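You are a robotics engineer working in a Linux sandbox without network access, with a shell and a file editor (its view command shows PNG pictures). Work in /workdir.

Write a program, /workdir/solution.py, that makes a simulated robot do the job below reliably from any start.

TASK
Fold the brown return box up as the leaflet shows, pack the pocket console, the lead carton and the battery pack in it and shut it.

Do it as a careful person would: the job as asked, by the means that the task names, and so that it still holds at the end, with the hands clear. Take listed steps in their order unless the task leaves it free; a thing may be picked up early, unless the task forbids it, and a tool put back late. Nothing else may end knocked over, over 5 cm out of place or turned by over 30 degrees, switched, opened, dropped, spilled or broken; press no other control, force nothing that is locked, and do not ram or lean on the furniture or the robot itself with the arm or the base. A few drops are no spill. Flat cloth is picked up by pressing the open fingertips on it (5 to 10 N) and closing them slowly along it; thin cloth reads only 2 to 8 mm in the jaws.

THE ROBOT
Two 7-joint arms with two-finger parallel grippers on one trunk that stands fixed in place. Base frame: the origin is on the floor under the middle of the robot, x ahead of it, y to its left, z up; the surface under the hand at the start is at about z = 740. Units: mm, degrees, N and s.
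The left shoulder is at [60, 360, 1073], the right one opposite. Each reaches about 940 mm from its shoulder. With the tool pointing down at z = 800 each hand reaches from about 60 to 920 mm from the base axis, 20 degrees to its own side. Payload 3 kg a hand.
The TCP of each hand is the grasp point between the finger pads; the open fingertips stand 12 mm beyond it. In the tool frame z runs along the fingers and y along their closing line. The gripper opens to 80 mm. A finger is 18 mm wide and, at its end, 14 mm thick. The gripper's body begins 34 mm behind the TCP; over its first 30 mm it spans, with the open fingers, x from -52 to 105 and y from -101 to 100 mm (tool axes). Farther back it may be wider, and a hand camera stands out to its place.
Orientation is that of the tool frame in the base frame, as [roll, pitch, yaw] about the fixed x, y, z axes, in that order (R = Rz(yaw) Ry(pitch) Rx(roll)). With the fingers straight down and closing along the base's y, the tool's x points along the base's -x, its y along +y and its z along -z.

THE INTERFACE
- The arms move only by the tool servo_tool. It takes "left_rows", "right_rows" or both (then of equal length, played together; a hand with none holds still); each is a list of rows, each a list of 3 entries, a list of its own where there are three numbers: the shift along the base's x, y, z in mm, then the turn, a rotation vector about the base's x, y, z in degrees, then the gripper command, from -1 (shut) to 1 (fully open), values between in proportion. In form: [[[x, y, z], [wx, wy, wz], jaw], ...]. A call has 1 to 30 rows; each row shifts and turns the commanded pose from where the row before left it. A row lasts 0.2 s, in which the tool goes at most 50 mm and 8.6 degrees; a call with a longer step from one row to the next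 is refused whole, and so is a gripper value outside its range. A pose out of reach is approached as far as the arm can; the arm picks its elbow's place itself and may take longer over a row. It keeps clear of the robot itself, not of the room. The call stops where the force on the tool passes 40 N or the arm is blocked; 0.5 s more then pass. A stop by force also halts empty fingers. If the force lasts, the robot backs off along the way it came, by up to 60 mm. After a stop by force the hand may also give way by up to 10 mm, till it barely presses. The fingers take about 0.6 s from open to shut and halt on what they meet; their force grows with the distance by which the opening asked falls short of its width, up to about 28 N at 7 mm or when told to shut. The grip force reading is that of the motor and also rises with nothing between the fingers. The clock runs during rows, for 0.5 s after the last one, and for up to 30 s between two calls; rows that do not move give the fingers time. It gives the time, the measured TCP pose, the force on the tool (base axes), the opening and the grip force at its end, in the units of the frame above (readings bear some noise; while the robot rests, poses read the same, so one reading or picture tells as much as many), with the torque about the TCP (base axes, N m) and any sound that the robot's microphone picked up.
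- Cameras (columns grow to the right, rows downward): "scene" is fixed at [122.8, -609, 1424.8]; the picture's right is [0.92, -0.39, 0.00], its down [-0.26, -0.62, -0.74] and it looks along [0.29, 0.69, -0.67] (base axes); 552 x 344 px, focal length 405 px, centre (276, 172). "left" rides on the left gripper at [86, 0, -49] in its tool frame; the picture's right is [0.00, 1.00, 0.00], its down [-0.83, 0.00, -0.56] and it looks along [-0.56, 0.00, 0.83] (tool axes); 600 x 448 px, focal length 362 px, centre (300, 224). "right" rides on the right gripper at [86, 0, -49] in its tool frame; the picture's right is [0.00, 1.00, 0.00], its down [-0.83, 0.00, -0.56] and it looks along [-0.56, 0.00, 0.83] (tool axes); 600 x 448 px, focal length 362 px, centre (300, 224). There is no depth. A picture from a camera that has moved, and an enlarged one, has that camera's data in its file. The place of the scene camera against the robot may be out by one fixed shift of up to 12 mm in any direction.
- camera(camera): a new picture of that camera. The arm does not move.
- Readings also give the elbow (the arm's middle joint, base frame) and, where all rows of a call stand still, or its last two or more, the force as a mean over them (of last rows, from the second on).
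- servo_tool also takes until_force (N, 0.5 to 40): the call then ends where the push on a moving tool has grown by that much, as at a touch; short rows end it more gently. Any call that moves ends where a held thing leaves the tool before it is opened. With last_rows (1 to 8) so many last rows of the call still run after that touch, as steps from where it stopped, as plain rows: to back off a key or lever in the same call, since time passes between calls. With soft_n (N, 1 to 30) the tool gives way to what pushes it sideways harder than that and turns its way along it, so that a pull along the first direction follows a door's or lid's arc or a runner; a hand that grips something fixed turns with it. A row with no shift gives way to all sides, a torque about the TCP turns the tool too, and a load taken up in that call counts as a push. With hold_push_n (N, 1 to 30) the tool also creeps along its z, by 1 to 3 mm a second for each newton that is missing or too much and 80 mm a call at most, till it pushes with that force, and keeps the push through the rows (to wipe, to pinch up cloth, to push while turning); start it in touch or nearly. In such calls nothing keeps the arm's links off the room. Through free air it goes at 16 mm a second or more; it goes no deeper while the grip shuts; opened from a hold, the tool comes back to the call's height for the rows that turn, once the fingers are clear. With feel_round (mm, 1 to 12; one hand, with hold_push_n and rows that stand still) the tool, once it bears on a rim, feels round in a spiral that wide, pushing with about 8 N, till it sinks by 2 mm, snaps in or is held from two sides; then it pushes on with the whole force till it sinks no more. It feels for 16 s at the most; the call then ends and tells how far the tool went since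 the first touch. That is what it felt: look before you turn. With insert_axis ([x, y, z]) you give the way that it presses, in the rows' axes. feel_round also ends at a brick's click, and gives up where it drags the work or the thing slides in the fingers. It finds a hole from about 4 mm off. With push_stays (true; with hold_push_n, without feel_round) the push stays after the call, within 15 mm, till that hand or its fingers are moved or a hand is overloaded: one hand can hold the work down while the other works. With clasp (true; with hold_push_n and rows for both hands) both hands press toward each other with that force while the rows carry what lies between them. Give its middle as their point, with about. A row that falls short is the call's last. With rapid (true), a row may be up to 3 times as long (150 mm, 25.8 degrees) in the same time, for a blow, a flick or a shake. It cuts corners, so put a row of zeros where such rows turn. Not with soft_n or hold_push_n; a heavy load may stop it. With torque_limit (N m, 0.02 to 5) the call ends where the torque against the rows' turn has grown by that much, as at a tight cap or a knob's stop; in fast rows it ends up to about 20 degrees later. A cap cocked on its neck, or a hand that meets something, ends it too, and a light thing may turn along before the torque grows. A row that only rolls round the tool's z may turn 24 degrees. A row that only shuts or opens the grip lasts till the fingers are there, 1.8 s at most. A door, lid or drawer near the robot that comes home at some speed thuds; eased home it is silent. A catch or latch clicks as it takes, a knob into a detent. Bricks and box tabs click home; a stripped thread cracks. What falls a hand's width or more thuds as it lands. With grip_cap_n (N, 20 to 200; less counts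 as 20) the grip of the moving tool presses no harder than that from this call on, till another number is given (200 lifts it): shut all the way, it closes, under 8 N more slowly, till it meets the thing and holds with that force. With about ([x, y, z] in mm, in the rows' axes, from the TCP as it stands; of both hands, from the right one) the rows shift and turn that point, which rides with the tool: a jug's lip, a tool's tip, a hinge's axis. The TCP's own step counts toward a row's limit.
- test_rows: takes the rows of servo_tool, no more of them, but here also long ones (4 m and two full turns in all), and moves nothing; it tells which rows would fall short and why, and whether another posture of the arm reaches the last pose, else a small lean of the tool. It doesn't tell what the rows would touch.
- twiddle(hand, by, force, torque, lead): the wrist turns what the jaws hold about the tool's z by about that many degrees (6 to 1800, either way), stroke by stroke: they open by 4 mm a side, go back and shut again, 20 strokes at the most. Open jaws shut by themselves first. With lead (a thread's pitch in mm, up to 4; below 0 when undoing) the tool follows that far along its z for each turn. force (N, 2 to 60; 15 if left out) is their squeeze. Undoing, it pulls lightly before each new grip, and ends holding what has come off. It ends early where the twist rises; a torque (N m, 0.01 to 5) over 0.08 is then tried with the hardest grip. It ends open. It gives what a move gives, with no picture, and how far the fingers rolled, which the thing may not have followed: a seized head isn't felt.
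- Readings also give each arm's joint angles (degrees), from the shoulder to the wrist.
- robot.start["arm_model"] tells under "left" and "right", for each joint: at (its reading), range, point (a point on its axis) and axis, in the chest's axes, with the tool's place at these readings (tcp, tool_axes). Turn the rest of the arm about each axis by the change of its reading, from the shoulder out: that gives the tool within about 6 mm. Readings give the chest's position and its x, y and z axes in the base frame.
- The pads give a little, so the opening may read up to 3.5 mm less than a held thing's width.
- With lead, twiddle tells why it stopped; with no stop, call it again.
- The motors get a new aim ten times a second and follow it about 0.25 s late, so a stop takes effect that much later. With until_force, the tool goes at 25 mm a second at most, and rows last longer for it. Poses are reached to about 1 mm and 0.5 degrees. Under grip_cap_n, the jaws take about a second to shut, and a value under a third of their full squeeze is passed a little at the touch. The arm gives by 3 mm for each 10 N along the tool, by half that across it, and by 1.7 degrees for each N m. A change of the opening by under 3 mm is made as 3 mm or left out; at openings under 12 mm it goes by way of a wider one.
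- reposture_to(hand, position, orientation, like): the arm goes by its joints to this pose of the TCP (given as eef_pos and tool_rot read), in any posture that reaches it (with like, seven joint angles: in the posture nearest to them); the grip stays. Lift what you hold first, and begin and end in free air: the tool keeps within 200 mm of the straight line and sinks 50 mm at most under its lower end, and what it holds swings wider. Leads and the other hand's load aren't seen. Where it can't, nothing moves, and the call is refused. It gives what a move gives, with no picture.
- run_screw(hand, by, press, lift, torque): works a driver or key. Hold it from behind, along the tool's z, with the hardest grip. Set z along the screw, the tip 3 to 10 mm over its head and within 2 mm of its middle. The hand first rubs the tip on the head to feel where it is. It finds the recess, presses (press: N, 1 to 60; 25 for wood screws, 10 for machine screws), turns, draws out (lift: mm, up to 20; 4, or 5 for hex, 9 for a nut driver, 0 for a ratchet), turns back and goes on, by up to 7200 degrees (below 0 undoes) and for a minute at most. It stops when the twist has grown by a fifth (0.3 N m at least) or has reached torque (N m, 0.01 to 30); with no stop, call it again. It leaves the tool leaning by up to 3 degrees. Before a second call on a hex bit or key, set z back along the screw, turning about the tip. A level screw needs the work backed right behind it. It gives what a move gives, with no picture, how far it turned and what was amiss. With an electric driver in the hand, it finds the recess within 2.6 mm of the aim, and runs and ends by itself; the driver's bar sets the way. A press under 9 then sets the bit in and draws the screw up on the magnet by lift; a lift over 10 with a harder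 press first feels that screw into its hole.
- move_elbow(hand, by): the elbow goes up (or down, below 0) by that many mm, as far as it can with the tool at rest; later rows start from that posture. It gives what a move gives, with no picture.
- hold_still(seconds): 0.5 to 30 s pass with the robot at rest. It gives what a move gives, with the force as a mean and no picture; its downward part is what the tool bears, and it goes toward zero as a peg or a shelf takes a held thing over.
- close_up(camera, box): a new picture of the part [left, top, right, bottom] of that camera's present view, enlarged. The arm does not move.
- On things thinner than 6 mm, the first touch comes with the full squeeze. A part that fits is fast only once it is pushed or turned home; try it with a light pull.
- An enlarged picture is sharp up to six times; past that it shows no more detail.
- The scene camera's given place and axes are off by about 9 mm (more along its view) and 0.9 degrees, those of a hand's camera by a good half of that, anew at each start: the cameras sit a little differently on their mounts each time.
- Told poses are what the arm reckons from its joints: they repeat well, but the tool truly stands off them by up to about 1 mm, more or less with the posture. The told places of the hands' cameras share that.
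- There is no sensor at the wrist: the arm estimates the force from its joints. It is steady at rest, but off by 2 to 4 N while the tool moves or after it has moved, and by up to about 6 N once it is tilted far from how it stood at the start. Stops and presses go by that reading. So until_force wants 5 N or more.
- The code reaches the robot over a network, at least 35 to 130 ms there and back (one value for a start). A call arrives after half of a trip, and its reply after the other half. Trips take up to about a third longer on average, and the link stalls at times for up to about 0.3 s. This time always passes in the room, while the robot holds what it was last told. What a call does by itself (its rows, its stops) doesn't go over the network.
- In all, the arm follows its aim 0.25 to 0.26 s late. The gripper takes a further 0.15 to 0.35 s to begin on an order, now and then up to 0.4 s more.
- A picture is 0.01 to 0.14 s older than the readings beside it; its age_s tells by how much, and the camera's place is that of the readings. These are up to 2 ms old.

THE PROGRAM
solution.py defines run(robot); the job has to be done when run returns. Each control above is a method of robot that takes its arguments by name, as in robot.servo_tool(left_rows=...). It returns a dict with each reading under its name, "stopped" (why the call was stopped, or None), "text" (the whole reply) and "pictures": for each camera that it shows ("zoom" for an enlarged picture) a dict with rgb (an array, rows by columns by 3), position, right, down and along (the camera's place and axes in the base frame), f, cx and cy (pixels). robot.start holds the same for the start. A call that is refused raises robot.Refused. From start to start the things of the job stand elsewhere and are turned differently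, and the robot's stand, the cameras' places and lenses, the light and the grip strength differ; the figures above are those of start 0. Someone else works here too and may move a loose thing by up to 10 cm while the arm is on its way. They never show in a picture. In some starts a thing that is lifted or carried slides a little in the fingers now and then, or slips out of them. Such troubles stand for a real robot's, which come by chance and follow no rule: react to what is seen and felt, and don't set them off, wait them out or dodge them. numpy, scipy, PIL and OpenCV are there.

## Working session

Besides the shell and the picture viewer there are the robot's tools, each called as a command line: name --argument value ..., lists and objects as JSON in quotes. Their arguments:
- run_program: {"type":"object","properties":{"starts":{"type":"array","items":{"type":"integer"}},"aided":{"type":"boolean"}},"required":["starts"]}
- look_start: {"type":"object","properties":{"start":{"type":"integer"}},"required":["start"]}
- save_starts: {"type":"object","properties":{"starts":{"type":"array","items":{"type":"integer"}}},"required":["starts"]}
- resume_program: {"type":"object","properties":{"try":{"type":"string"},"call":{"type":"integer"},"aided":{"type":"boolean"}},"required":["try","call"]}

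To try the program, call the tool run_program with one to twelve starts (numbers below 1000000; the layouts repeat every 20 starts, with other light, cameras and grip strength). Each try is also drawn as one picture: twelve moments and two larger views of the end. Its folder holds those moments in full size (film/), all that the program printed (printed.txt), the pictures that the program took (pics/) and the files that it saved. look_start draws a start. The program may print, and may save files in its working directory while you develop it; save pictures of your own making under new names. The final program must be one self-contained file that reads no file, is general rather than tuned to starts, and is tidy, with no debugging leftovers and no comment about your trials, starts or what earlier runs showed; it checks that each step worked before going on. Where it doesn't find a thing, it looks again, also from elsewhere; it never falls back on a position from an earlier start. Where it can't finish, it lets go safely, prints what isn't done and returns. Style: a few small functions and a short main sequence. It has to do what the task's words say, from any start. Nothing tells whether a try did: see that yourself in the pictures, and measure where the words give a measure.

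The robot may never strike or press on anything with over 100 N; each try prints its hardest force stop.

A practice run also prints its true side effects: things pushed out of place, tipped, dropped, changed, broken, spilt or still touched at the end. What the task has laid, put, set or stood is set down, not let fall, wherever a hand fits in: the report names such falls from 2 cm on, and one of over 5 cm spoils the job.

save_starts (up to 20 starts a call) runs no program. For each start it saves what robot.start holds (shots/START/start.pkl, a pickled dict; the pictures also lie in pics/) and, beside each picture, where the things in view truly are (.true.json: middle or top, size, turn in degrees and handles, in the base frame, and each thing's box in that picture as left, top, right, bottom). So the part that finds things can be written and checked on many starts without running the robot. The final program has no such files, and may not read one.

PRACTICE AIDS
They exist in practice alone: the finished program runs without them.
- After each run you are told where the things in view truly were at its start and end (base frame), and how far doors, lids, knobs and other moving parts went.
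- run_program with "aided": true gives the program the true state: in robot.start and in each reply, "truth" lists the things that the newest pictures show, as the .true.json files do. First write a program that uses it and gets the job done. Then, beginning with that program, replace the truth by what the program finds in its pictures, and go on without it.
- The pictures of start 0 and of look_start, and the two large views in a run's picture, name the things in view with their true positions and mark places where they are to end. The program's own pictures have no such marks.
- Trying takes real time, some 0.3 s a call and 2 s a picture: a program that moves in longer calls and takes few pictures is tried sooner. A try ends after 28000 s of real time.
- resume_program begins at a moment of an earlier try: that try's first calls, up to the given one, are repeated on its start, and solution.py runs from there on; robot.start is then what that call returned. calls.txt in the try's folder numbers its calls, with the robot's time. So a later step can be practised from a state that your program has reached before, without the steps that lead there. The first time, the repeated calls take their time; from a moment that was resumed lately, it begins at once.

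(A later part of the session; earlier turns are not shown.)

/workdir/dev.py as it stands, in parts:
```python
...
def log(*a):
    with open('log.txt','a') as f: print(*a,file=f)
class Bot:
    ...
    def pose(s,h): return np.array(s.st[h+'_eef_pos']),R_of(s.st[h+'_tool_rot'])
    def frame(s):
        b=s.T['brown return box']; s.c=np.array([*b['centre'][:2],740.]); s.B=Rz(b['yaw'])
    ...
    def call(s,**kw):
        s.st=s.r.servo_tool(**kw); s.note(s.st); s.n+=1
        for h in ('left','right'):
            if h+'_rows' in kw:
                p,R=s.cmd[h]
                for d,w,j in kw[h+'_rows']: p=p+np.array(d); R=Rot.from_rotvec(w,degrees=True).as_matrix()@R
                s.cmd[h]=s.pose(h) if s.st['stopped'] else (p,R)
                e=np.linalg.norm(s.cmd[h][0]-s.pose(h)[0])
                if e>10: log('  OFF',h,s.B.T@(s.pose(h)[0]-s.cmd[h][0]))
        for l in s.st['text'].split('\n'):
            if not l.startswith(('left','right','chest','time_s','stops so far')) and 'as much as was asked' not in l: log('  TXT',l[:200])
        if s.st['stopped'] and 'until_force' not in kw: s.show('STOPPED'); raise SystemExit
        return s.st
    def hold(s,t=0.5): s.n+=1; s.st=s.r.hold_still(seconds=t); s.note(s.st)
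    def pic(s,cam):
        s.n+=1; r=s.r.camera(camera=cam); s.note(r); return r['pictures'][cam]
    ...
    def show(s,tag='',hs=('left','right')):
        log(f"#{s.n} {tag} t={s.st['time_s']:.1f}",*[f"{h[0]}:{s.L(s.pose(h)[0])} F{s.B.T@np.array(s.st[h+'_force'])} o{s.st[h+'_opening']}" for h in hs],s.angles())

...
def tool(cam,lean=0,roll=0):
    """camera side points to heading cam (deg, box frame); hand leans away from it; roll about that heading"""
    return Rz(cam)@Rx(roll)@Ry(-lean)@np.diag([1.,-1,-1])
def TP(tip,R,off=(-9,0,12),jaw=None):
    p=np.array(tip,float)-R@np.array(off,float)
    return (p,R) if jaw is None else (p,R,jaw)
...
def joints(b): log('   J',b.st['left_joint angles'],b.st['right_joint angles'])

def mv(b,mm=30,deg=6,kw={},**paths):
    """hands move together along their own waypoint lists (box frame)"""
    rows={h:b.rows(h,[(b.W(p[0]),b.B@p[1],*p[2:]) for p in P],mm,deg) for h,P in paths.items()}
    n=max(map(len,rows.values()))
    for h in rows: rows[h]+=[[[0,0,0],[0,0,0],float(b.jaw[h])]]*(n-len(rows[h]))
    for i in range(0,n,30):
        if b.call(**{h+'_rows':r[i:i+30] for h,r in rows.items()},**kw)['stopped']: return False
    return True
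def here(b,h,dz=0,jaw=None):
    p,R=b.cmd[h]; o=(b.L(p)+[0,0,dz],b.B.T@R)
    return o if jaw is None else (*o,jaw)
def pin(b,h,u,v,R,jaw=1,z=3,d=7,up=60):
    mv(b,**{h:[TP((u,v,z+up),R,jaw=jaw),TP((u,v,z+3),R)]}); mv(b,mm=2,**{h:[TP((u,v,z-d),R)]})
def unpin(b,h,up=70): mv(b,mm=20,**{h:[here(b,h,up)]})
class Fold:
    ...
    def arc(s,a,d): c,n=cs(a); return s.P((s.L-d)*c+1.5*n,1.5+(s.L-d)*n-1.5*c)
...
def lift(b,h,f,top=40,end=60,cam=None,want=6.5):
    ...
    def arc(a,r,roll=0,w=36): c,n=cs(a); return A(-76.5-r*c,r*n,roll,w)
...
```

```bash
cd /workdir; ./l 260 | head -20; ./pm 4 2 1.3
```

```text
/workdir/runs/029_start5
#1 start t=245.3 l:[ 0.3 65.1 18.1] F[-1.2  0.5  0.3] o27.2 r:[-15.6 -68.1  30.7] F[-0.3 -0.5  1.5] o22.1 sL=90 sR=90 efR=90 ebL=83 ebR=80 fw=89 wt=94 iw=65 | [471.0, 66.0, 741.0] y-8.0 t0
#3 shut16 t=247.0 l:[ 0.4 65.5 18.2] F[-1.1  0.6  0.1] o27.4 r:[-15.  -68.9  30.1] F[-0.4  2.   5.2] o21.0 sL=89 sR=89 efR=90 ebL=82 ebR=80 fw=89 wt=92 iw=69 | [471.0, 66.0, 741.0] y-8.0 t0
#5 shut12 t=248.5 l:[ 0.4 65.4 18.1] F[-0.9  0.3 -0.1] o28.0 r:[-14.3 -70.9  30.2] F[0.2 1.6 6.1] o19.3 sL=89 sR=89 efR=90 ebL=81 ebR=80 fw=89 wt=87 iw=76 | [471.0, 65.0, 741.0] y-8.0 t0
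#7 shut0 t=249.8 l:[ 0.4 65.4 18.1] F[-1.2  0.3 -0.3] o28.0 r:[-14.3 -70.9  30.2] F[0.2 1.7 6.2] o19.3 sL=89 sR=89 efR=90 ebL=81 ebR=80 fw=89 wt=86 iw=77 | [471.0, 65.0, 741.0] y-8.0 t0
#9 held t=252.6 l:[ 0.4 65.4 18.1] F[-1.2  0.3 -0.4] o28.0 r:[-14.2 -71.1  30.2] F[0.  1.1 6.2] o18.8 sL=89 sR=89 efR=90 ebL=81 ebR=80 fw=89 wt=85 iw=79 | [471.0, 65.0, 741.0] y-8.0 t0
#11 open t=254.9 l:[ 0.4 65.3 18.1] F[-1.1  0.6  0.1] o28.0 r:[-14.5 -71.   31.3] F[-2.2  2.2  2.3] o28.3 sL=89 sR=89 efR=90 ebL=81 ebR=80 fw=88 wt=78 iw=77 | [471.0, 63.0, 741.0] y-8.0 t0
#13 up t=256.6 l:[  0.6  65.7 118.1] F[-0.7  0.4 -2.4] o28.0 r:[-14.5 -73.1  97.7] F[-1.1 -1.6  0.6] o28.8 sL=89 sR=89 efR=89 ebL=81 ebR=80 fw=87 wt=77 iw=70 bw=1 lid=1 | [470.0, 53.0, 793.0] y-8.0 t11
#15 up t=256.6 l:[  0.6  65.7 118.1] F[-0.7  0.4 -2.4] o28.0 r:[-14.5 -73.1  97.7] F[-1.1 -1.6  0.6] o28.8 sL=89 sR=89 efL=89 ebL=81 ebR=80 fw=87 wt=77 iw=70 bw=1 lid=1 | [470.0, 53.0, 793.0] y-8.0 t11
{'brown return box': {'name': 'brown return box', 'centre': [470.0, 53.0, 793.0], 'size': [193.0, 153.0, 3.0], 'yaw': -8.0, 'tilt': 11, 'foot_top_z': [777.0, 809.0]}, 'pocket console': {'name': 'pocket console', 'centre': [431.0, -269.0, 757.0], 'size': [112.0
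```

View /workdir/tmp/m.png

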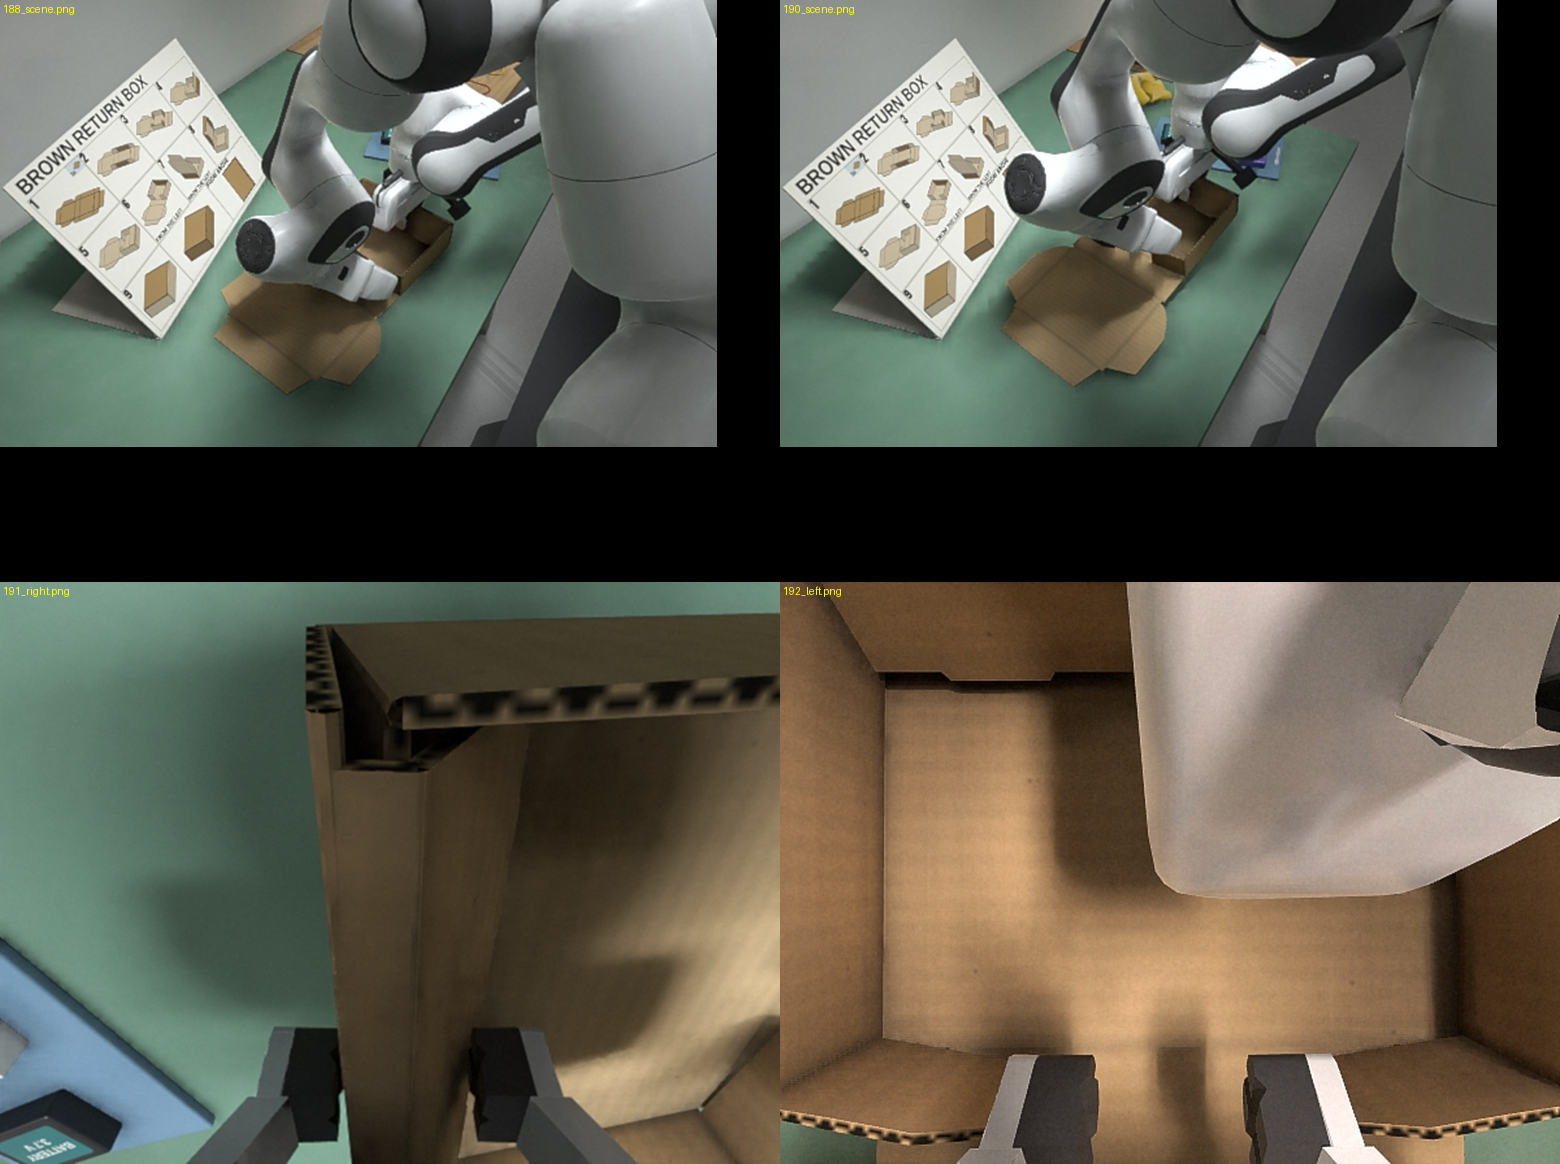

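```bash
cd /workdir; python3 - <<'E'
import re
s=open('dev.py').read()
s=s.replace("if s.st['stopped'] and 'until_force' not in kw: s.show('STOPPED'); raise SystemExit","if s.st['stopped'] and 'until_force' not in kw:\n            s.show('STOPPED'); s.cmd={h:s.pose(h) for h in s.cmd}\n            if 'held thing' not in str(s.st['stopped']): raise SystemExit")
open('dev.py','w').write(s)
E
cat > solution.py <<'E'
import sys; sys.path.insert(0,'/workdir')
from dev import *
def run(robot):
    b=Bot(robot); b.pic('scene'); b.frame(); b.show('start')
    U=-15
    def O(v,z,roll,w,jaw=None,u=U): return TP((u,v,z),tool(180,0,roll),(0,w/2,0),w/40-1 if jaw is None else jaw)
    b.jaw['right']=22/40-1
    mv(b,left=[here(b,'left',15),TP((0,200,80),tool(-90,45))]); b.pic('scene'); b.show('left away')
    log(O(-78,30,0,22)[0])
    mv(b,mm=4,deg=3,right=[O(-80,32,15,26)]); b.pic('scene'); b.show('rolled',['right'])
    for roll,w in ((15,20),(10,16),(5,13),(0,10),(-4,10),(0,10)):
        mv(b,mm=4,deg=2,right=[O(-80,32,roll,w,-1)]); b.pic('scene'); b.show(f'pinch {roll}',['right'])
    b.hold(2); b.pic('scene'); b.show('held')
    mv(b,right=[here(b,'right',0,.2)]); b.pic('scene'); b.show('open')
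    mv(b,right=[here(b,'right',70)]); b.pic('scene'); b.show('up')
    b.pic('right'); b.pic('left'); b.show('up')
E
```

```text
(no output)
```

resume_program --try "runs/028_start5" --call 141 --aided true

```text
start 5: the program ran to its end; ended at 264 s after 25 calls; force stops 0; side effects: none; picture: runs/030_start5/film.png
truly, at the start (base frame, mm): brown return box middle [469.0, 63.0, 741.0], turned -12.0 degrees; pocket console middle [431.0, -269.0, 757.0], turned -72.0 degrees; brown return box inside top [469.0, 65.0, 743.0], turned -12.0 degrees; lead carton middle [518.0, -245.0, 758.0], turned -79.0 degrees; battery pack middle [600.0, -223.0, 756.0], turned -69.0 degrees; order board middle [508.0, -248.0, 744.0], turned -75.0 degrees; brown return box front wall middle [448.0, -37.0, 741.0], turned to -0.0 degrees (shut 90.0, open 0.0); brown return box back wall middle [491.0, 163.0, 741.0], turned to -0.0 degrees (shut 90.0, open 0.0); brown return box right side middle [589.0, 38.0, 741.0], turned to 0.0 degrees (shut 90.0, open 0.0); brown return box wall top middle [442.0, -65.0, 741.0], turned to -0.0 degrees (shut 90.0, open 0.0); brown return box left side middle [350.0, 89.0, 741.0], turned to 0.0 degrees (shut 90.0, open 0.0); brown return box right front ear middle [567.0, -62.0, 741.0], turned to -0.0 degrees (shut 90.0, open 0.0); brown return box right back ear middle [610.0, 137.0, 741.0], turned to 0.0 degrees (shut 90.0, open 0.0); brown return box inner wall middle [436.0, -93.0, 741.0], turned to -0.0 degrees (shut 90.0, open 0.0); brown return box left front ear middle [328.0, -11.0, 741.0], turned to -0.0 degrees (shut 90.0, open 0.0); brown return box left back ear middle [371.0, 188.0, 741.0], turned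 to 0.0 degrees (shut 90.0, open 0.0)
truly, at the end (base frame, mm): brown return box middle [470.0, 55.0, 742.0], turned -8.0 degrees; pocket console middle [431.0, -269.0, 757.0], turned -72.0 degrees; brown return box inside top [471.0, 57.0, 743.0], turned -8.0 degrees; lead carton middle [518.0, -245.0, 758.0], turned -79.0 degrees; battery pack middle [600.0, -223.0, 756.0], turned -69.0 degrees; brown return box wall top middle [460.0, -18.0, 793.0], turned to 74.9 degrees (shut 90.0, open 0.0); brown return box back wall middle [485.0, 156.0, 742.0], turned to -0.1 degrees (shut 90.0, open 0.0); brown return box inner wall middle [461.0, -14.0, 769.0], turned to 104.0 degrees (shut 90.0, open 0.0); brown return box front wall middle [460.0, -21.0, 767.0], turned to 89.7 degrees (shut 90.0, open 0.0); brown return box lid middle [498.0, 252.0, 741.0], turned to 0.1 degrees (shut 90.0, open 0.0); brown return box left front ear middle [393.0, -8.0, 767.0], turned to 89.6 degrees (shut 90.0, open 0.0); brown return box left back ear middle [414.0, 142.0, 767.0], turned to 80.3 degrees (shut 90.0, open 0.0); brown return box right back ear middle [549.0, 124.0, 767.0], turned to 78.4 degrees (shut 90.0, open 0.0); brown return box left side middle [375.0, 69.0, 767.0], turned to 89.9 degrees (shut 90.0, open 0.0); brown return box left lid wing middle [388.0, 271.0, 742.0], turned to 0.1 degrees (shut 90.0, open 0.0); brown return box right lid wing middle [609.0, 240.0, 742.0], turned to 0.1 degrees (shut 90.0, open 0.0)
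truly, parts that move: brown return box front wall turns from 90 (shut) to 0 (open) degrees: -0 at the start, -0 to 90.5 on the way, 89.7 at the end; brown return box back wall turns from 90 (shut) to 0 (open) degrees: -0 at the start, -1.2 to 1 on the way, -0.1 at the end; brown return box right side turns from 90 (shut) to 0 (open) degrees: 0 at the start, 0 to 90 on the way, 89.9 at the end; brown return box wall top turns from 90 (shut) to 0 (open) degrees: -0 at the start, -0 to 96.3 on the way, 74.9 at the end; brown return box left side turns from 90 (shut) to 0 (open) degrees: 0 at the start, 0 to 90 on the way, 89.9 at the end; brown return box right front ear turns from 90 (shut) to 0 (open) degrees: -0 at the start, -0 to -0 on the way, -0 at the end; brown return box right back ear turns from 90 (shut) to 0 (open) degrees: 0 at the start, 0 to 80.7 on the way, 78.4 at the end; brown return box inner wall turns from 90 (shut) to 0 (open) degrees: -0 at the start, -0 to 109.9 on the way, 104 at the end
```

```bash
cd /workdir; ./l 260 | head -30; ./pm 2 2 1
```

```text
/workdir/runs/030_start5
#1 start t=245.3 l:[ 0.3 65.1 18.1] F[-1.2  0.5  0.3] o27.2 r:[-15.6 -68.1  30.7] F[-0.3 -0.5  1.5] o22.1 sL=90 sR=90 efL=90 ebL=83 ebR=80 fw=89 wt=94 iw=65 | [471.0, 66.0, 741.0] y-8.0 t0
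  TXT stopped in row 4 (right hand): the held thing left the tool; the commanded pose is now the measured one
#2 STOPPED t=246.9 l:[  0.1 129.1  61.9] F[-1.8  0.6 -0.6] o28.0 r:[-15.4 -68.2  31. ] F[0.1 0.1 0.8] o22.1 sL=90 sR=90 efL=90 ebL=80 ebR=78 fw=89 wt=95 iw=64 | [471.0, 66.0, 742.0] y-8.0 t0
#3 left away t=246.9 l:[  0.1 129.1  61.9] F[-1.8  0.6 -0.6] o28.0 r:[-15.4 -68.2  31. ] F[0.1 0.1 0.8] o22.1 sL=90 sR=90 efL=90 ebL=80 ebR=78 fw=89 wt=95 iw=64 | [471.0, 66.0, 742.0] y-8.0 t0
[-15. -89.  30.]
#5 rolled t=249.1 r:[-14.9 -93.   35.2] F[-0.6 -0.8  1.6] o27.4 sL=90 sR=90 efL=90 ebL=80 ebR=78 fw=89 wt=96 iw=63 bw=1 | [468.0, 40.0, 743.0] y-8.0 t1
#7 pinch 15 t=251.0 r:[-14.4 -89.3  35.4] F[-0.2 -0.   2.8] o13.2 sL=90 sR=90 efL=90 ebL=80 ebR=78 fw=90 wt=70 iw=110 | [469.0, 50.0, 742.0] y-8.0 t0
#9 pinch 10 t=252.4 r:[-14.8 -88.4  34.3] F[-1.9 -0.2  1.6] o11.5 sL=90 sR=90 efL=90 ebL=80 ebR=78 fw=90 wt=71 iw=109 | [470.0, 51.0, 742.0] y-8.0 t0
#11 pinch 5 t=253.8 r:[-14.7 -86.9  33.5] F[-0.1 -0.3  5.2] o10.1 sL=90 sR=90 efL=90 ebL=80 ebR=78 fw=90 wt=71 iw=109 | [470.0, 53.0, 741.0] y-8.0 t0
#13 pinch 0 t=255.2 r:[-14.5 -85.5  33.4] F[-0.6 -1.3  7.2] o9.2 sL=90 sR=90 efL=90 ebL=80 ebR=78 fw=90 wt=71 iw=109 | [470.0, 55.0, 741.0] y-8.0 t0
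#15 pinch -4 t=256.5 r:[-14.1 -85.5  33.4] F[-0.4 -1.3  6.1] o9.2 sL=90 sR=90 efL=90 ebL=80 ebR=78 fw=90 wt=72 iw=108 bw=-1 | [471.0, 56.0, 746.0] y-8.0 t3
#17 pinch 0 t=257.7 r:[-14.5 -84.5  33.5] F[ 0.1 -0.3  5.6] o9.2 sL=90 sR=90 efL=90 ebL=80 ebR=78 fw=90 wt=72 iw=108 | [471.0, 56.0, 742.0] y-8.0 t0
#19 held t=260.5 l:[  0.1 129.   61.8] F[-2.1  1.2 -1. ] o28.0 r:[-14.6 -84.6  33.4] F[ 0.2 -0.5  5.7] o9.2 sL=90 sR=90 efL=90 ebL=80 ebR=78 fw=90 wt=73 iw=108 | [471.0, 56.0, 742.0] y-8.0 t0
#21 open t=262.3 l:[  0.2 129.   61.8] F[-1.9  1.  -0.9] o28.0 r:[-14.7 -84.7  33.4] F[-0.1 -1.1  1. ] o48.2 sL=90 sR=90 efL=90 ebL=80 ebR=78 fw=90 wt=75 iw=104 | [470.0, 55.0, 742.0] y-8.0 t0
#23 up t=263.8 l:[  0.1 129.1  61.7] F[-1.7  1.  -1. ] o28.0 r:[-14.6 -85.1 101.3] F[-1.3  1.6  0.8] o48.2 sL=90 sR=90 efL=90 ebL=80 ebR=78 fw=90 wt=75 iw=104 | [470.0, 55.0, 742.0] y-8.0 t0
#25 up t=263.8 l:[  0.1 129.1  61.7] F[-1.7  1.  -1. ] o28.0 r:[-14.6 -85.1 101.3] F[-1.3  1.6  0.8] o48.2 sL=90 efL=90 ebL=80 ebR=78 fw=90 wt=75 iw=104 | [470.0, 55.0, 742.0] y-8.0 t0
```

View /workdir/tmp/m.png

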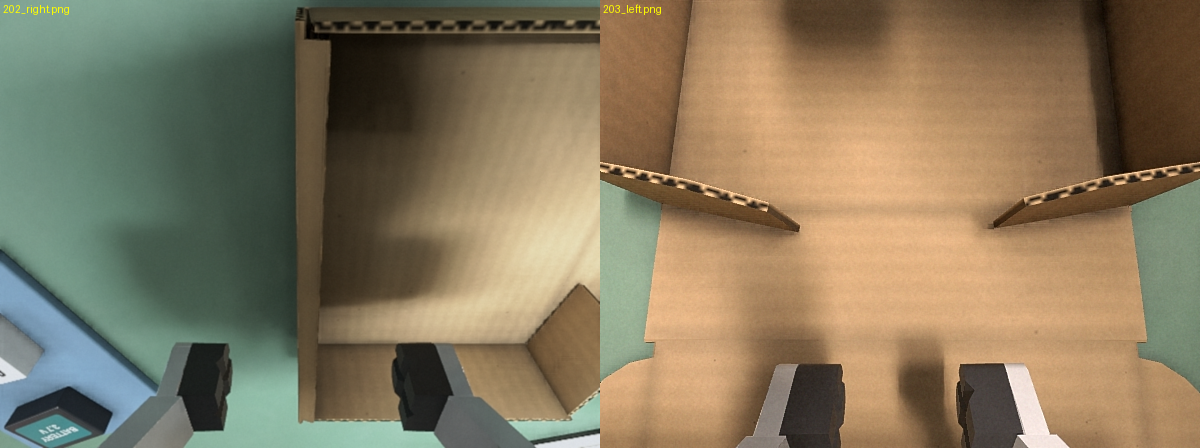

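```bash
cd /workdir; tail -28 runs/030_start5/calls.txt | cut -c1-150; python3 -c "
import pickle
d=pickle.load(open('shots/5/start.pkl','rb')); print(d.keys())"; grep -il click runs/*/*.txt
```

```text
139 243.5 s servo_tool
140 243.7 s camera
141 245.3 s servo_tool
142 245.5 s camera
143 246.9 s servo_tool
144 247.0 s camera
145 249.1 s servo_tool
146 249.2 s camera
147 251.0 s servo_tool
148 251.2 s camera
149 252.4 s servo_tool
150 252.6 s camera
151 253.8 s servo_tool
152 254.0 s camera
153 255.2 s servo_tool
154 255.4 s camera
155 256.5 s servo_tool
156 256.6 s camera
157 257.7 s servo_tool
158 257.8 s camera
159 260.5 s hold_still
160 260.7 s camera
161 262.3 s servo_tool
162 262.5 s camera
163 263.8 s servo_tool
164 263.9 s camera
165 264.1 s camera
166 264.2 s camera
dict_keys(['stopped', 'text', 'time_s', 'left_eef_pos', 'left_tool_rot', 'left_force', 'left_ft_torque', 'left_opening', 'left_finger_force', 'left_joint angles', 'left_elbow', 'right_eef_pos', 'right_tool_rot', 'right_force', 'right_ft_torque', 'right_opening', 'right_finger_force', 'right_joint angles', 'right_elbow', 'chest position', 'chest axes', 'pictures', 'arm_model'])
```

```bash
cd /workdir; cat > solution.py <<'E'
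import sys; sys.path.insert(0,'/workdir')
from dev import *
def run(robot):
    b=Bot(robot); b.pic('scene'); b.frame(); b.show('start')
    R=tool(180)
    def P(z,v=-69,u=-15): return TP((u,v,z),R,(0,0,12),-1)
    mv(b,right=[P(90),P(60)]); b.pic('scene'); b.show('above',['right'])
    for z in (56,54,52,50,48,46):
        mv(b,mm=1,right=[P(z)]); log([k for k in b.st if k not in robot.start]); b.pic('scene'); b.show(f'press {z}',['right'])
    log(b.st['text'])
    mv(b,right=[P(100)]); b.pic('scene'); b.show('up')
    b.hold(5); b.pic('scene'); b.show('up')
    Rl=tool(-90,50)
    mv(b,right=[TP((0,-200,150),R)],left=[TP((0,30,70),tool(-90,0))]); b.pic('left'); b.show('look')
    mv(b,left=[TP((0,-20,90),tool(90,0))]) if 0 else None
    b.r.close_up(camera='left',box=[100,0,500,300])
E
```

```text
(no output)
```

resume_program --try "runs/030_start5" --call 163 --aided true

```text
start 5: the program ran to its end; ended at 284 s after 22 calls; force stops 0; side effects: none; picture: runs/031_start5/film.png
truly, at the start (base frame, mm): brown return box middle [469.0, 63.0, 741.0], turned -12.0 degrees; pocket console middle [431.0, -269.0, 757.0], turned -72.0 degrees; brown return box inside top [469.0, 65.0, 743.0], turned -12.0 degrees; lead carton middle [518.0, -245.0, 758.0], turned -79.0 degrees; battery pack middle [600.0, -223.0, 756.0], turned -69.0 degrees; order board middle [508.0, -248.0, 744.0], turned -75.0 degrees; brown return box front wall middle [448.0, -37.0, 741.0], turned to -0.0 degrees (shut 90.0, open 0.0); brown return box back wall middle [491.0, 163.0, 741.0], turned to -0.0 degrees (shut 90.0, open 0.0); brown return box right side middle [589.0, 38.0, 741.0], turned to 0.0 degrees (shut 90.0, open 0.0); brown return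 box wall top middle [442.0, -65.0, 741.0], turned to -0.0 degrees (shut 90.0, open 0.0); brown return box left side middle [350.0, 89.0, 741.0], turned to 0.0 degrees (shut 90.0, open 0.0); brown return box right front ear middle [567.0, -62.0, 741.0], turned to -0.0 degrees (shut 90.0, open 0.0); brown return box right back ear middle [610.0, 137.0, 741.0], turned to 0.0 degrees (shut 90.0, open 0.0); brown return box inner wall middle [436.0, -93.0, 741.0], turned to -0.0 degrees (shut 90.0, open 0.0); brown return box left front ear middle [328.0, -11.0, 741.0], turned to -0.0 degrees (shut 90.0, open 0.0); brown return box left back ear middle [371.0, 188.0, 741.0], turned to 0.0 degrees (shut 90.0, open 0.0)
truly, at the end (base frame, mm): brown return box middle [470.0, 55.0, 742.0], turned -8.0 degrees; pocket console middle [431.0, -269.0, 757.0], turned -72.0 degrees; brown return box inside top [471.0, 57.0, 743.0], turned -8.0 degrees; lead carton middle [518.0, -245.0, 758.0], turned -79.0 degrees; battery pack middle [600.0, -223.0, 756.0], turned -69.0 degrees; brown return box wall top middle [460.0, -18.0, 793.0], turned to 85.4 degrees (shut 90.0, open 0.0); brown return box left back ear middle [413.0, 142.0, 767.0], turned to 80.3 degrees (shut 90.0, open 0.0); brown return box inner wall middle [461.0, -14.0, 768.0], turned to 93.8 degrees (shut 90.0, open 0.0); brown return box right back ear middle [549.0, 123.0, 767.0], turned to 78.4 degrees (shut 90.0, open 0.0); brown return box front wall middle [460.0, -21.0, 767.0], turned to 89.5 degrees (shut 90.0, open 0.0); brown return box left side middle [375.0, 68.0, 767.0], turned to 89.9 degrees (shut 90.0, open 0.0); brown return box right side middle [566.0, 41.0, 767.0], turned to 89.9 degrees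 (shut 90.0, open 0.0); brown return box back wall middle [485.0, 156.0, 742.0], turned to -0.1 degrees (shut 90.0, open 0.0); brown return box lid middle [498.0, 252.0, 741.0], turned to 0.1 degrees (shut 90.0, open 0.0); order board middle [508.0, -248.0, 744.0], turned -75.0 degrees; brown return box left lid wing middle [388.0, 271.0, 742.0], turned to 0.1 degrees (shut 90.0, open 0.0)
truly, parts that move: brown return box front wall turns from 90 (shut) to 0 (open) degrees: -0 at the start, -0 to 90.5 on the way, 89.5 at the end; brown return box back wall turns from 90 (shut) to 0 (open) degrees: -0 at the start, -1.2 to 1 on the way, -0.1 at the end; brown return box right side turns from 90 (shut) to 0 (open) degrees: 0 at the start, 0 to 90 on the way, 89.9 at the end; brown return box wall top turns from 90 (shut) to 0 (open) degrees: -0 at the start, -0 to 96.3 on the way, 85.4 at the end; brown return box left side turns from 90 (shut) to 0 (open) degrees: 0 at the start, 0 to 90 on the way, 89.9 at the end; brown return box right front ear turns from 90 (shut) to 0 (open) degrees: -0 at the start, -0 to -0 on the way, -0 at the end; brown return box right back ear turns from 90 (shut) to 0 (open) degrees: 0 at the start, 0 to 80.7 on the way, 78.4 at the end; brown return box inner wall turns from 90 (shut) to 0 (open) degrees: -0 at the start, -0 to 109.9 on the way, 93.8 at the end
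```

```bash
cd /workdir; ./l 260 | head -50; ./pm 2 2 1
```

```text
/workdir/runs/031_start5
#1 start t=263.8 l:[ -0.3 140.1  61.7] F[-1.7  1.  -1. ] o28.0 r:[-15.1 -73.9 101.4] F[-1.3  1.6  0.8] o48.2 sL=90 sR=90 efL=90 ebL=80 ebR=78 fw=90 wt=75 iw=104 | [470.0, 55.0, 742.0] y-8.0 t0
#3 above t=265.7 r:[-15.2 -68.8  71.8] F[-0.1  0.5  0.7] o0.0 sL=90 sR=90 efL=90 ebL=80 ebR=78 fw=90 wt=75 iw=104 | [470.0, 55.0, 742.0] y-8.0 t0
[]
#5 press 56 t=267.5 r:[-15.1 -69.   68.2] F[-0.6 -1.6  1.8] o0.0 sL=90 sR=90 efL=90 ebL=80 ebR=78 fw=90 wt=75 iw=104 | [470.0, 55.0, 742.0] y-8.0 t0
[]
#7 press 54 t=268.9 r:[-15.5 -68.9  67. ] F[-0.6 -1.2  3.4] o0.0 sL=90 sR=90 efL=90 ebL=80 ebR=78 fw=90 wt=78 iw=101 | [470.0, 55.0, 742.0] y-8.0 t0
  TXT heard: click, click
['heard']
#9 press 52 t=270.4 r:[-15.4 -68.8  66.5] F[-1.4 -1.6  7.5] o0.0 sL=90 sR=90 efL=90 ebL=80 ebR=78 fw=90 wt=80 iw=98 | [470.0, 55.0, 742.0] y-8.0 t0
[]
#11 press 50 t=271.8 r:[-14.4 -68.4  65.7] F[-0.9  0.3 11.1] o0.0 sL=90 sR=90 efL=90 ebL=80 ebR=78 fw=90 wt=81 iw=98 | [470.0, 55.0, 742.0] y-8.0 t0
[]
#13 press 48 t=273.0 r:[-14.  -68.3  65.4] F[-0.5  0.1 14.2] o0.0 sL=90 sR=90 efL=90 ebL=80 ebR=78 fw=90 wt=81 iw=98 | [470.0, 55.0, 742.0] y-8.0 t0
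[]
#15 press 46 t=274.4 r:[-14.  -68.4  64.7] F[-1.8 -1.5 21.2] o0.0 sL=90 sR=90 efL=90 ebL=80 ebR=78 fw=90 wt=85 iw=94 | [470.0, 55.0, 742.0] y-8.0 t0
time_s: 274.4
left_eef_pos: [488.9, 193.7, 802.0]
left_tool_rot: [-180.0, -45.3, -97.7]
left_force: [-1.5, 1.3, -0.9]
left_ft_torque: [-0.02, 0.02, 0.03]
left_opening: 28.0
left_finger_force: 0.2
left_joint angles: [14.5, 22.4, -4.7, 137.3, 74.0, 49.6, 27.4]
left_elbow: [252.0, 316.9, 1334.1]
right_eef_pos: [446.6, -10.8, 804.7]
right_tool_rot: [180.0, 0.1, 171.9]
right_force: [-2.0, -1.2, 21.2]
right_ft_torque: [0.01, -0.08, 0.09]
right_opening: 0.0
right_finger_force: 19.1
right_joint angles: [104.5, 46.8, -59.2, 127.4, 63.1, 44.5, 9.1]
right_elbow: [64.1, -91.0, 1258.8]
right joints allow a turn about the tool's z of: [110.0, -300.0]
chest position: [-0.3, -0.0, 1073.0]
chest axes: [[1.0, 0.0, 0.0003], [0.0, 1.0, 0.0], [-0.0003, 0.0, 1.0]]
#17 up t=275.6 l:[ -0.2 140.   61.7] F[-1.7  1.1 -0.7] o28.0 r:[-15.1 -69.1 112. ] F[ 0.3 -0.8  1.7] o0.0 sL=90 sR=90 efL=90 ebL=80 ebR=78 fw=90 wt=85 iw=94 | [470.0, 55.0, 742.0] y-8.0 t0
#19 up t=281.5 l:[ -0.3 140.   61.8] F[-1.7  1.3 -0.6] o28.0 r:[-15.  -69.1 111.9] F[-0.8 -0.2  1.9] o0.0 sL=90 sR=90 efL=90 ebL=80 ebR=78 fw=90 wt=85 iw=94 | [470.0, 55.0, 742.0] y-8.0 t0
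#21 look t=283.9 l:[ 0.6 20.9 81.8] F[-0.2  2.2 -1.8] o28.0 r:[  -9.2 -199.8  161.3] F[-0.8 -0.5  2.3] o0.0 sL=90 sR=90 efL=90 ebL=80 ebR=78 fw=90 wt=85 iw=94 | [470.0, 55.0, 742.0] y-8.0 t0
```

```bash
cd /workdir; tail -2 runs/031_start5/calls.txt; cat runs/026_start5/log.txt | cut -c1-200 | tail -12; ls runs/026_start5; cat > solution.py <<'E'
import sys; sys.path.insert(0,'/workdir')
from dev import *
RL=tool(-90,30); RR=tool(90,30)
def run(robot):
    b=Bot(robot); b.pic('scene'); b.frame(); b.show('start')
    mv(b,left=[here(b,'left',100),TP((-50,330,150),tool(180),jaw=-1)],right=[here(b,'right',0)])
    mv(b,right=[TP((30,0,170),RR,jaw=.5),TP((30,200,150),RR)])
    pin(b,'right',30,200,RR,jaw=.5); b.pic('scene'); b.show('pinned'); joints(b)
    f=Fold((-50,270.5),90,43,tool(180))
    lift(b,'left',f,cam='scene')
    for a,r in ((70,8),(80,14),(90,20),(100,20),(110,20)):
        f.R=tool(180,0,r); mv(b,mm=5,deg=3,left=[f.arc(a,7)]); b.pic('scene'); b.show(f'flap{a}')
    mv(b,mm=15,left=[f.P(40,50),f.P(60,120)]); b.pic('scene'); b.show('rest')
E
```

```text
184 284.0 s camera
185 284.2 s close_up
#0 start t=60.2 l:[112.7  10.4  59.1] F[ 3.1  0.3 -1.5] o0.0 r:[-113.   -12.    58.2] F[-2.4  2.3  2.6] o0.0 sL=80 sR=98 bw=-1 | [476.0, 63.0, 747.0] y-11.0 t0
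#3 sq146 t=63.3 l:[78.4 12.1 43.4] F[8.5 0.8 2.9] o0.0 r:[-79.5 -11.6  42.5] F[-7.7 -0.3  4.9] o0.0 sL=139 sR=139 efR=-4 ebL=-5 ebR=-4 | [469.0, 66.0, 741.0] y-10.0 t0
#5 held t=72.1 l:[78.  12.3 42.7] F[6.2 1.2 3.2] o0.0 r:[-79.2 -11.4  41.9] F[-6.1 -0.2  3.9] o0.0 sL=141 sR=140 efR=-9 ebL=-10 ebR=-9 | [469.0, 66.0, 741.0] y-10.0 t0
#7 back t=75.3 l:[125.3  11.2  54.9] F[-1.   0.3 -1.1] o0.0 r:[-125.3  -11.4   55.1] F[1.8 1.2 2.6] o0.0 sL=84 sR=83 efR=-1 ebL=-1 ebR=-1 | [470.0, 65.0, 742.0] y-10.0 t0
#10 sq153 t=79.6 l:[76.4 11.8 41.8] F[ 5.1 -0.4  9.6] o0.0 r:[-76.4 -11.5  40.3] F[-9.5  0.5 12.6] o0.0 sL=143 sR=141 efR=-9 ebL=-12 ebR=-9 | [469.0, 65.0, 741.0] y-9.0 t0
#12 held t=88.4 l:[75.3 11.7 40.2] F[ 3.3 -0.2  6.8] o0.0 r:[-75.4 -11.2  39. ] F[-6.2  1.6  8.7] o0.0 sL=146 sR=145 efR=-19 ebL=-24 ebR=-20 | [469.0, 65.0, 741.0] y-9.0 t0
#14 back t=90.8 l:[125.1  12.1  55.5] F[-1.3  0.2 -1. ] o0.0 r:[-124.4  -11.6   54.8] F[1.2 1.8 4.1] o0.0 sL=87 sR=86 efR=-7 ebL=-10 ebR=-7 | [469.0, 65.0, 742.0] y-9.0 t0
#17 sq160 t=95.7 l:[74.1 12.2 38.9] F[ 5.6 -2.6 12.9] o0.0 r:[-74.  -11.8  37.8] F[-5.1 -0.8 15.7] o0.0 sL=147 sR=145 efR=-19 ebL=-23 ebR=-19 | [469.0, 65.0, 741.0] y-8.0 t0
#19 held t=104.5 l:[73.4 12.3 37.4] F[ 4.4 -2.2  9.8] o0.0 r:[-72.8 -11.6  35.9] F[-3.4  0.4 11.6] o0.0 sL=151 sR=149 efR=-30 ebL=-39 ebR=-30 | [469.0, 65.0, 741.0] y-8.0 t0
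#21 back t=107.1 l:[125.5  12.5  54.8] F[-1.5 -0.   0. ] o0.0 r:[-124.9  -12.2   55.1] F[0.8 0.8 3. ] o0.0 sL=90 sR=89 efR=-13 ebL=-18 ebR=-14 | [469.0, 64.0, 742.0] y-8.0 t0
#23 done t=110.3 l:[133.8  12.1 124.9] F[-1.6  0.1 -1.4] o0.0 r:[-134.5  -12.7  125.5] F[0.5 0.9 2.1] o0.0 sL=90 sR=89 efL=-18 efR=-13 ebL=-18 ebR=-14 | [469.0, 64.0, 742.0] y-8.0 t0
82.13394618034363
calls.txt
film
film.png
log.txt
pics
printed.txt
solution.py
```

resume_program --try "runs/031_start5" --call 184 --aided true

```text
start 5: the program ran to its end; ended at 328 s after 35 calls; force stops 0; side effects: parcel lid is still touched; picture: runs/032_start5/film.png
truly, at the start (base frame, mm): brown return box middle [469.0, 63.0, 741.0], turned -12.0 degrees; pocket console middle [431.0, -269.0, 757.0], turned -72.0 degrees; brown return box inside top [469.0, 65.0, 743.0], turned -12.0 degrees; lead carton middle [518.0, -245.0, 758.0], turned -79.0 degrees; battery pack middle [600.0, -223.0, 756.0], turned -69.0 degrees; order board middle [508.0, -248.0, 744.0], turned -75.0 degrees; brown return box front wall middle [448.0, -37.0, 741.0], turned to -0.0 degrees (shut 90.0, open 0.0); brown return box back wall middle [491.0, 163.0, 741.0], turned to -0.0 degrees (shut 90.0, open 0.0); brown return box right side middle [589.0, 38.0, 741.0], turned to 0.0 degrees (shut 90.0, open 0.0); brown return box wall top middle [442.0, -65.0, 741.0], turned to -0.0 degrees (shut 90.0, open 0.0); brown return box left side middle [350.0, 89.0, 741.0], turned to 0.0 degrees (shut 90.0, open 0.0); brown return box right front ear middle [567.0, -62.0, 741.0], turned to -0.0 degrees (shut 90.0, open 0.0); brown return box right back ear middle [610.0, 137.0, 741.0], turned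 to 0.0 degrees (shut 90.0, open 0.0); brown return box inner wall middle [436.0, -93.0, 741.0], turned to -0.0 degrees (shut 90.0, open 0.0); brown return box left front ear middle [328.0, -11.0, 741.0], turned to -0.0 degrees (shut 90.0, open 0.0); brown return box left back ear middle [371.0, 188.0, 741.0], turned to 0.0 degrees (shut 90.0, open 0.0)
truly, at the end (base frame, mm): brown return box middle [479.0, 51.0, 742.0], turned -6.0 degrees; brown return box inside top [479.0, 52.0, 743.0], turned -6.0 degrees; brown return box lid middle [500.0, 249.0, 741.0], turned to 0.0 degrees (shut 90.0, open 0.0); brown return box right lid wing middle [611.0, 240.0, 742.0], turned to 0.1 degrees (shut 90.0, open 0.0); brown return box lid flap middle [509.0, 334.0, 757.0], turned to 48.4 degrees (shut 90.0, open 0.0); brown return box back wall middle [490.0, 152.0, 741.0], turned to -0.0 degrees (shut 90.0, open 0.0); brown return box right back ear middle [556.0, 122.0, 767.0], turned to 78.4 degrees (shut 90.0, open 0.0); brown return box left lid wing middle [389.0, 264.0, 742.0], turned to 0.1 degrees (shut 90.0, open 0.0); brown return box left back ear middle [419.0, 135.0, 767.0], turned to 80.3 degrees (shut 90.0, open 0.0); brown return box right side middle [575.0, 40.0, 767.0], turned to 89.9 degrees (shut 90.0, open 0.0); brown return box left side middle [383.0, 61.0, 767.0], turned to 89.9 degrees (shut 90.0, open 0.0); box leaflet middle [797.0, 230.0, 873.0], turned -75.0 degrees; brown return box inner wall middle [472.0, -19.0, 768.0], turned to 93.8 degrees (shut 90.0, open 0.0); brown return box wall top middle [471.0, -23.0, 793.0], turned to 85.4 degrees (shut 90.0, open 0.0)
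truly, parts that move: brown return box front wall turns from 90 (shut) to 0 (open) degrees: -0 at the start, -0 to 89.7 on the way, 89.5 at the end; brown return box back wall turns from 90 (shut) to 0 (open) degrees: -0 at the start, -0.1 to -0 on the way, -0 at the end; brown return box right side turns from 90 (shut) to 0 (open) degrees: 0 at the start, 0 to 89.9 on the way, 89.9 at the end; brown return box wall top turns from 90 (shut) to 0 (open) degrees: -0 at the start, -0 to 85.4 on the way, 85.4 at the end; brown return box left side turns from 90 (shut) to 0 (open) degrees: 0 at the start, 0 to 89.9 on the way, 89.9 at the end; brown return box right front ear turns from 90 (shut) to 0 (open) degrees: -0 at the start, -0 to -0 on the way, -0 at the end; brown return box right back ear turns from 90 (shut) to 0 (open) degrees: 0 at the start, 0 to 78.4 on the way, 78.4 at the end; brown return box inner wall turns from 90 (shut) to 0 (open) degrees: -0 at the start, -0 to 104 on the way, 93.8 at the end
```

```bash
cd /workdir; sed -i 's/ sL=90 sR=90//' runs/032*/log.txt; ./l 260 | sed -E 's/ (sL|sR|ef.|eb.|fw|wt|iw)=[-0-9]+//g'; ./pm 4 2 1
```

```text
/workdir/runs/032_start5
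#1 start t=284.0 l:[ 0.2 20.2 81.8] F[-0.5  1.3 -2. ] o28.0 r:[  -9.1 -200.2  161.4] F[-1.3 -0.4  2.5] o0.0 | [470.0, 55.0, 742.0] y-8.0 t0
#6 pinned t=297.8 l:[-58.3 330.4 162.6] F[ 0.1  0.2 -0.4] o0.0 r:[ 30.  202.8  16.6] F[-3.4 -1.5 13.1] o59.9 | [470.0, 55.0, 742.0] y-8.0 t0
   J [34.5, -8.9, -40.8, 155.8, -11.0, 31.6, -4.3] [86.4, 72.8, -48.7, 79.3, 97.4, 45.5, 96.8]
#9 preload3 t=303.7 l:[-58.3 326.7  12.5] F[-1.8  5.2 -0.7] o0.0 r:[ 30.7 203.4  16.6] F[-2.4 -1.2 12.4] o59.9 | [471.0, 55.0, 742.0] y-8.0 t0
#10 preload5 t=304.6 l:[-59.  325.1  12.6] F[-2.   7.3 -0.8] o0.0 r:[ 31.  202.4  16.8] F[-1.5 -2.4 12.1] o59.9 | [473.0, 53.0, 742.0] y-7.0 t0
#11 preload7 t=305.4 l:[-59.2 323.8  12.8] F[-1.8  8.  -0.9] o0.0 r:[ 31.2 201.8  16.7] F[-1.5 -2.9 11.8] o59.9 | [475.0, 52.0, 742.0] y-7.0 t0
#12 preload9 t=306.3 l:[-59.3 321.8  12.7] F[-3.1  9.  -0.5] o0.0 r:[ 32.1 201.3  16.9] F[ 0.5 -4.3 11.9] o59.9 | [477.0, 51.0, 741.0] y-7.0 t0
#14 lifted10 t=307.7 l:[-59.3 320.9  18. ] F[-2.8  7.9 -2.3] o0.0 fl=7 | [478.0, 50.0, 742.0] y-6.0 t0
#16 lifted20 t=309.3 l:[-59.5 319.5  23. ] F[-1.5  6.5 -4.1] o0.0 fl=14 | [479.0, 50.0, 742.0] y-6.0 t0
#18 lifted30 t=310.9 l:[-59.4 317.5  28.6] F[-3.1  8.4 -3.8] o0.0 fl=22 | [479.0, 50.0, 742.0] y-6.0 t0
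#20 lifted40 t=312.6 l:[-59.5 314.4  34.6] F[-3.4 10.3 -1.5] o0.0 fl=31 | [479.0, 49.0, 742.0] y-6.0 t0
#22 released t=314.6 l:[-58.5 336.5  13.4] F[0.5 0.1 0. ] o0.0 | [479.0, 50.0, 742.0] y-6.0 t0
#23 raised t=318.4 l:[-58.8 305.3  44.7] F[-1.7  5.4 -2.6] o0.0 | [479.0, 50.0, 742.0] y-6.0 t0
#25 flap70 t=320.0 l:[-58.6 301.2  46.3] F[-0.5  5.4  1.7] o0.0 r:[ 31.9 201.7  16.6] F[ 1.2 -2.  13.9] o59.9 | [479.0, 50.0, 742.0] y-6.0 t0
#27 flap80 t=321.4 l:[-58.2 296.2  46.8] F[-1.8  4.6 -0.1] o0.0 r:[ 31.9 201.7  16.6] F[ 0.7 -2.7 14.3] o59.9 | [479.0, 50.0, 742.0] y-6.0 t0
#29 flap90 t=322.6 l:[-58.2 290.5  45.7] F[-0.5  5.2  0.4] o0.0 r:[ 31.9 201.7  16.6] F[ 0.8 -1.3 13.8] o59.9 | [479.0, 50.0, 742.0] y-6.0 t0
#31 flap100 t=323.8 l:[-58.1 285.2  46.5] F[-0.1  4.7  0.9] o0.0 r:[ 31.9 201.7  16.6] F[ 1.5 -1.4 13.5] o59.9 | [479.0, 50.0, 742.0] y-6.0 t0
#33 flap110 t=325.0 l:[-58.  278.1  44.3] F[-1.1  4.2  0.9] o0.0 r:[ 31.9 201.8  16.6] F[ 1.5 -0.7 13.6] o59.9 | [479.0, 50.0, 742.0] y-6.0 t0
#35 rest t=327.6 l:[-58.6 348.6 127.3] F[-1.5 -0.  -1.6] o0.0 r:[ 32.  202.   16.6] F[ 1.2 -0.7 13.6] o59.9 fl=48 | [479.0, 51.0, 742.0] y-6.0 t0
```

```bash
cd /workdir; cat runs/018_start5/solution.py | head -40; cat runs/026_start5/solution.py; cat > solution.py <<'E'
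import sys; sys.path.insert(0,'/workdir')
from dev import *
RL=tool(-90,30); RR=tool(90,30)
def run(robot):
    b=Bot(robot); b.pic('scene'); b.frame(); b.show('start')
    b.cmd['right']=(b.cmd['right'][0]-[0,0,5],b.cmd['right'][1])
    unpin(b,'right',20); pin(b,'right',0,175,RR,jaw=1,d=9,up=20); b.show('pinned')
    fR=Fold((91.5,205),0,45,RL); fL=Fold((-91.5,195),180,45,RR)
    mv(b,left=[TP((100,300,150),RL),fR.P(60,100)])
    lift(b,'left',fR,cam='scene'); mv(b,mm=15,left=[fR.P(60,40),fR.P(60,110)]); unpin(b,'right',100)
    b.pic('scene'); b.frame(); b.show('far rest')
    mv(b,right=[fL.P(55,100)]); pin(b,'left',0,215,RL,up=80); b.show('pinned')
    lift(b,'right',fL,cam='scene'); mv(b,mm=15,right=[fL.P(60,40),fL.P(60,60)]); unpin(b,'left',100)
    b.pic('scene'); b.frame(); b.show('near rest')
    fR=Fold((91.5,212),0,45,RL); fL=Fold((-91.5,192),180,45,RR)
    mv(b,left=[fR.P(60,100),fR.P(56,12)],right=[fL.P(60,60),fL.P(56,12)])
    for A in (np.arange(20,61,10),np.arange(70,121,10),np.arange(130,151,10)):
        mv(b,mm=6,left=[fR.arc(a,9) for a in A],right=[fL.arc(a,9) for a in A]); b.pic('scene'); b.show(f'sq{A[-1]}')
    b.hold(6); b.pic('scene'); b.show('held')
    A=np.arange(140,69,-10); mv(b,mm=10,left=[fR.arc(a,9) for a in A],right=[fL.arc(a,9) for a in A])
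    mv(b,left=[fR.P(30,110)],right=[fL.P(30,110)]); b.pic('scene'); b.pic('left'); b.pic('right'); b.show('rest'); joints(b)
E
cat > l2 <<'E'
#!/bin/bash
./l ${1:-260} | sed -E 's/ (sL|sR|ef.|eb.|fw|wt|iw)=[-0-9]+//g'
E
chmod +x l2
```

```text
import sys; sys.path.insert(0,'/workdir')
from dev import *
def run(robot):
    b=Bot(robot); b.frame(); b.pic('scene'); b.show('start')
    RL,RR=tool(-90,35),tool(90,35)
    far=Fold((96.5,12),0,51.5,RL); near=Fold((-96.5,-12),180,51.5,RR)
    mv(b,left=[far.P(60,150)],right=[TP((0,-25,150),RR)])
    pin(b,'right',0,-25,RR)
    lift(b,'left',far,cam='scene'); mv(b,left=[far.P(50,40),far.P(50,80)]); b.show('far')
    unpin(b,'right'); mv(b,right=[near.P(60,80)]); pin(b,'left',0,25,RL)
    lift(b,'right',near,cam='scene'); mv(b,right=[near.P(58,25)]); unpin(b,'left')
    mv(b,left=[far.P(58,80),far.P(58,7)],right=[near.P(58,7)]); b.pic('scene'); b.show('both')
    for a0,a1 in ((10,90),(100,140)):
        mv(b,mm=8,left=[far.arc(a,10) for a in range(a0,a1+1,10)],right=[near.arc(a,10) for a in range(a0,a1+1,10)]); b.show(f'sq{a1}')
    b.hold(6); b.pic('scene'); b.show('held'); joints(b)
    mv(b,mm=10,left=[far.arc(a,10) for a in range(130,65,-10)]+[far.P(25,110)],right=[near.arc(a,10) for a in range(130,65,-10)]+[near.P(25,110)])
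    b.pic('scene'); b.show('done'); log(time.time()-b.t0)
import sys; sys.path.insert(0,'/workdir')
from dev import *
def run(robot):
    b=Bot(robot); b.frame(); b.c[:2]=[469,63]; b.B=Rz(-12); b.show('start')
    RL,RR=tool(-90,35),tool(90,35)
    far=Fold((96.5,12),0,51.5,RL); near=Fold((-96.5,-12),180,51.5,RR)
    def sq(As,d=10,mm=8): mv(b,mm=mm,left=[far.arc(a,d) for a in As],right=[near.arc(a,d) for a in As])
    for top in (146,153,160):
        sq(range(90,141,10)); sq([top],mm=1.5); b.pic('scene'); b.show(f'sq{top}')
        b.hold(8); b.pic('scene'); b.show('held')
        sq(range(140,65,-10),mm=10); b.pic('scene'); b.show('back')
    mv(b,mm=10,left=[far.P(25,110)],right=[near.P(25,110)])
    b.pic('scene'); b.show('done'); log(time.time()-b.t0)
```

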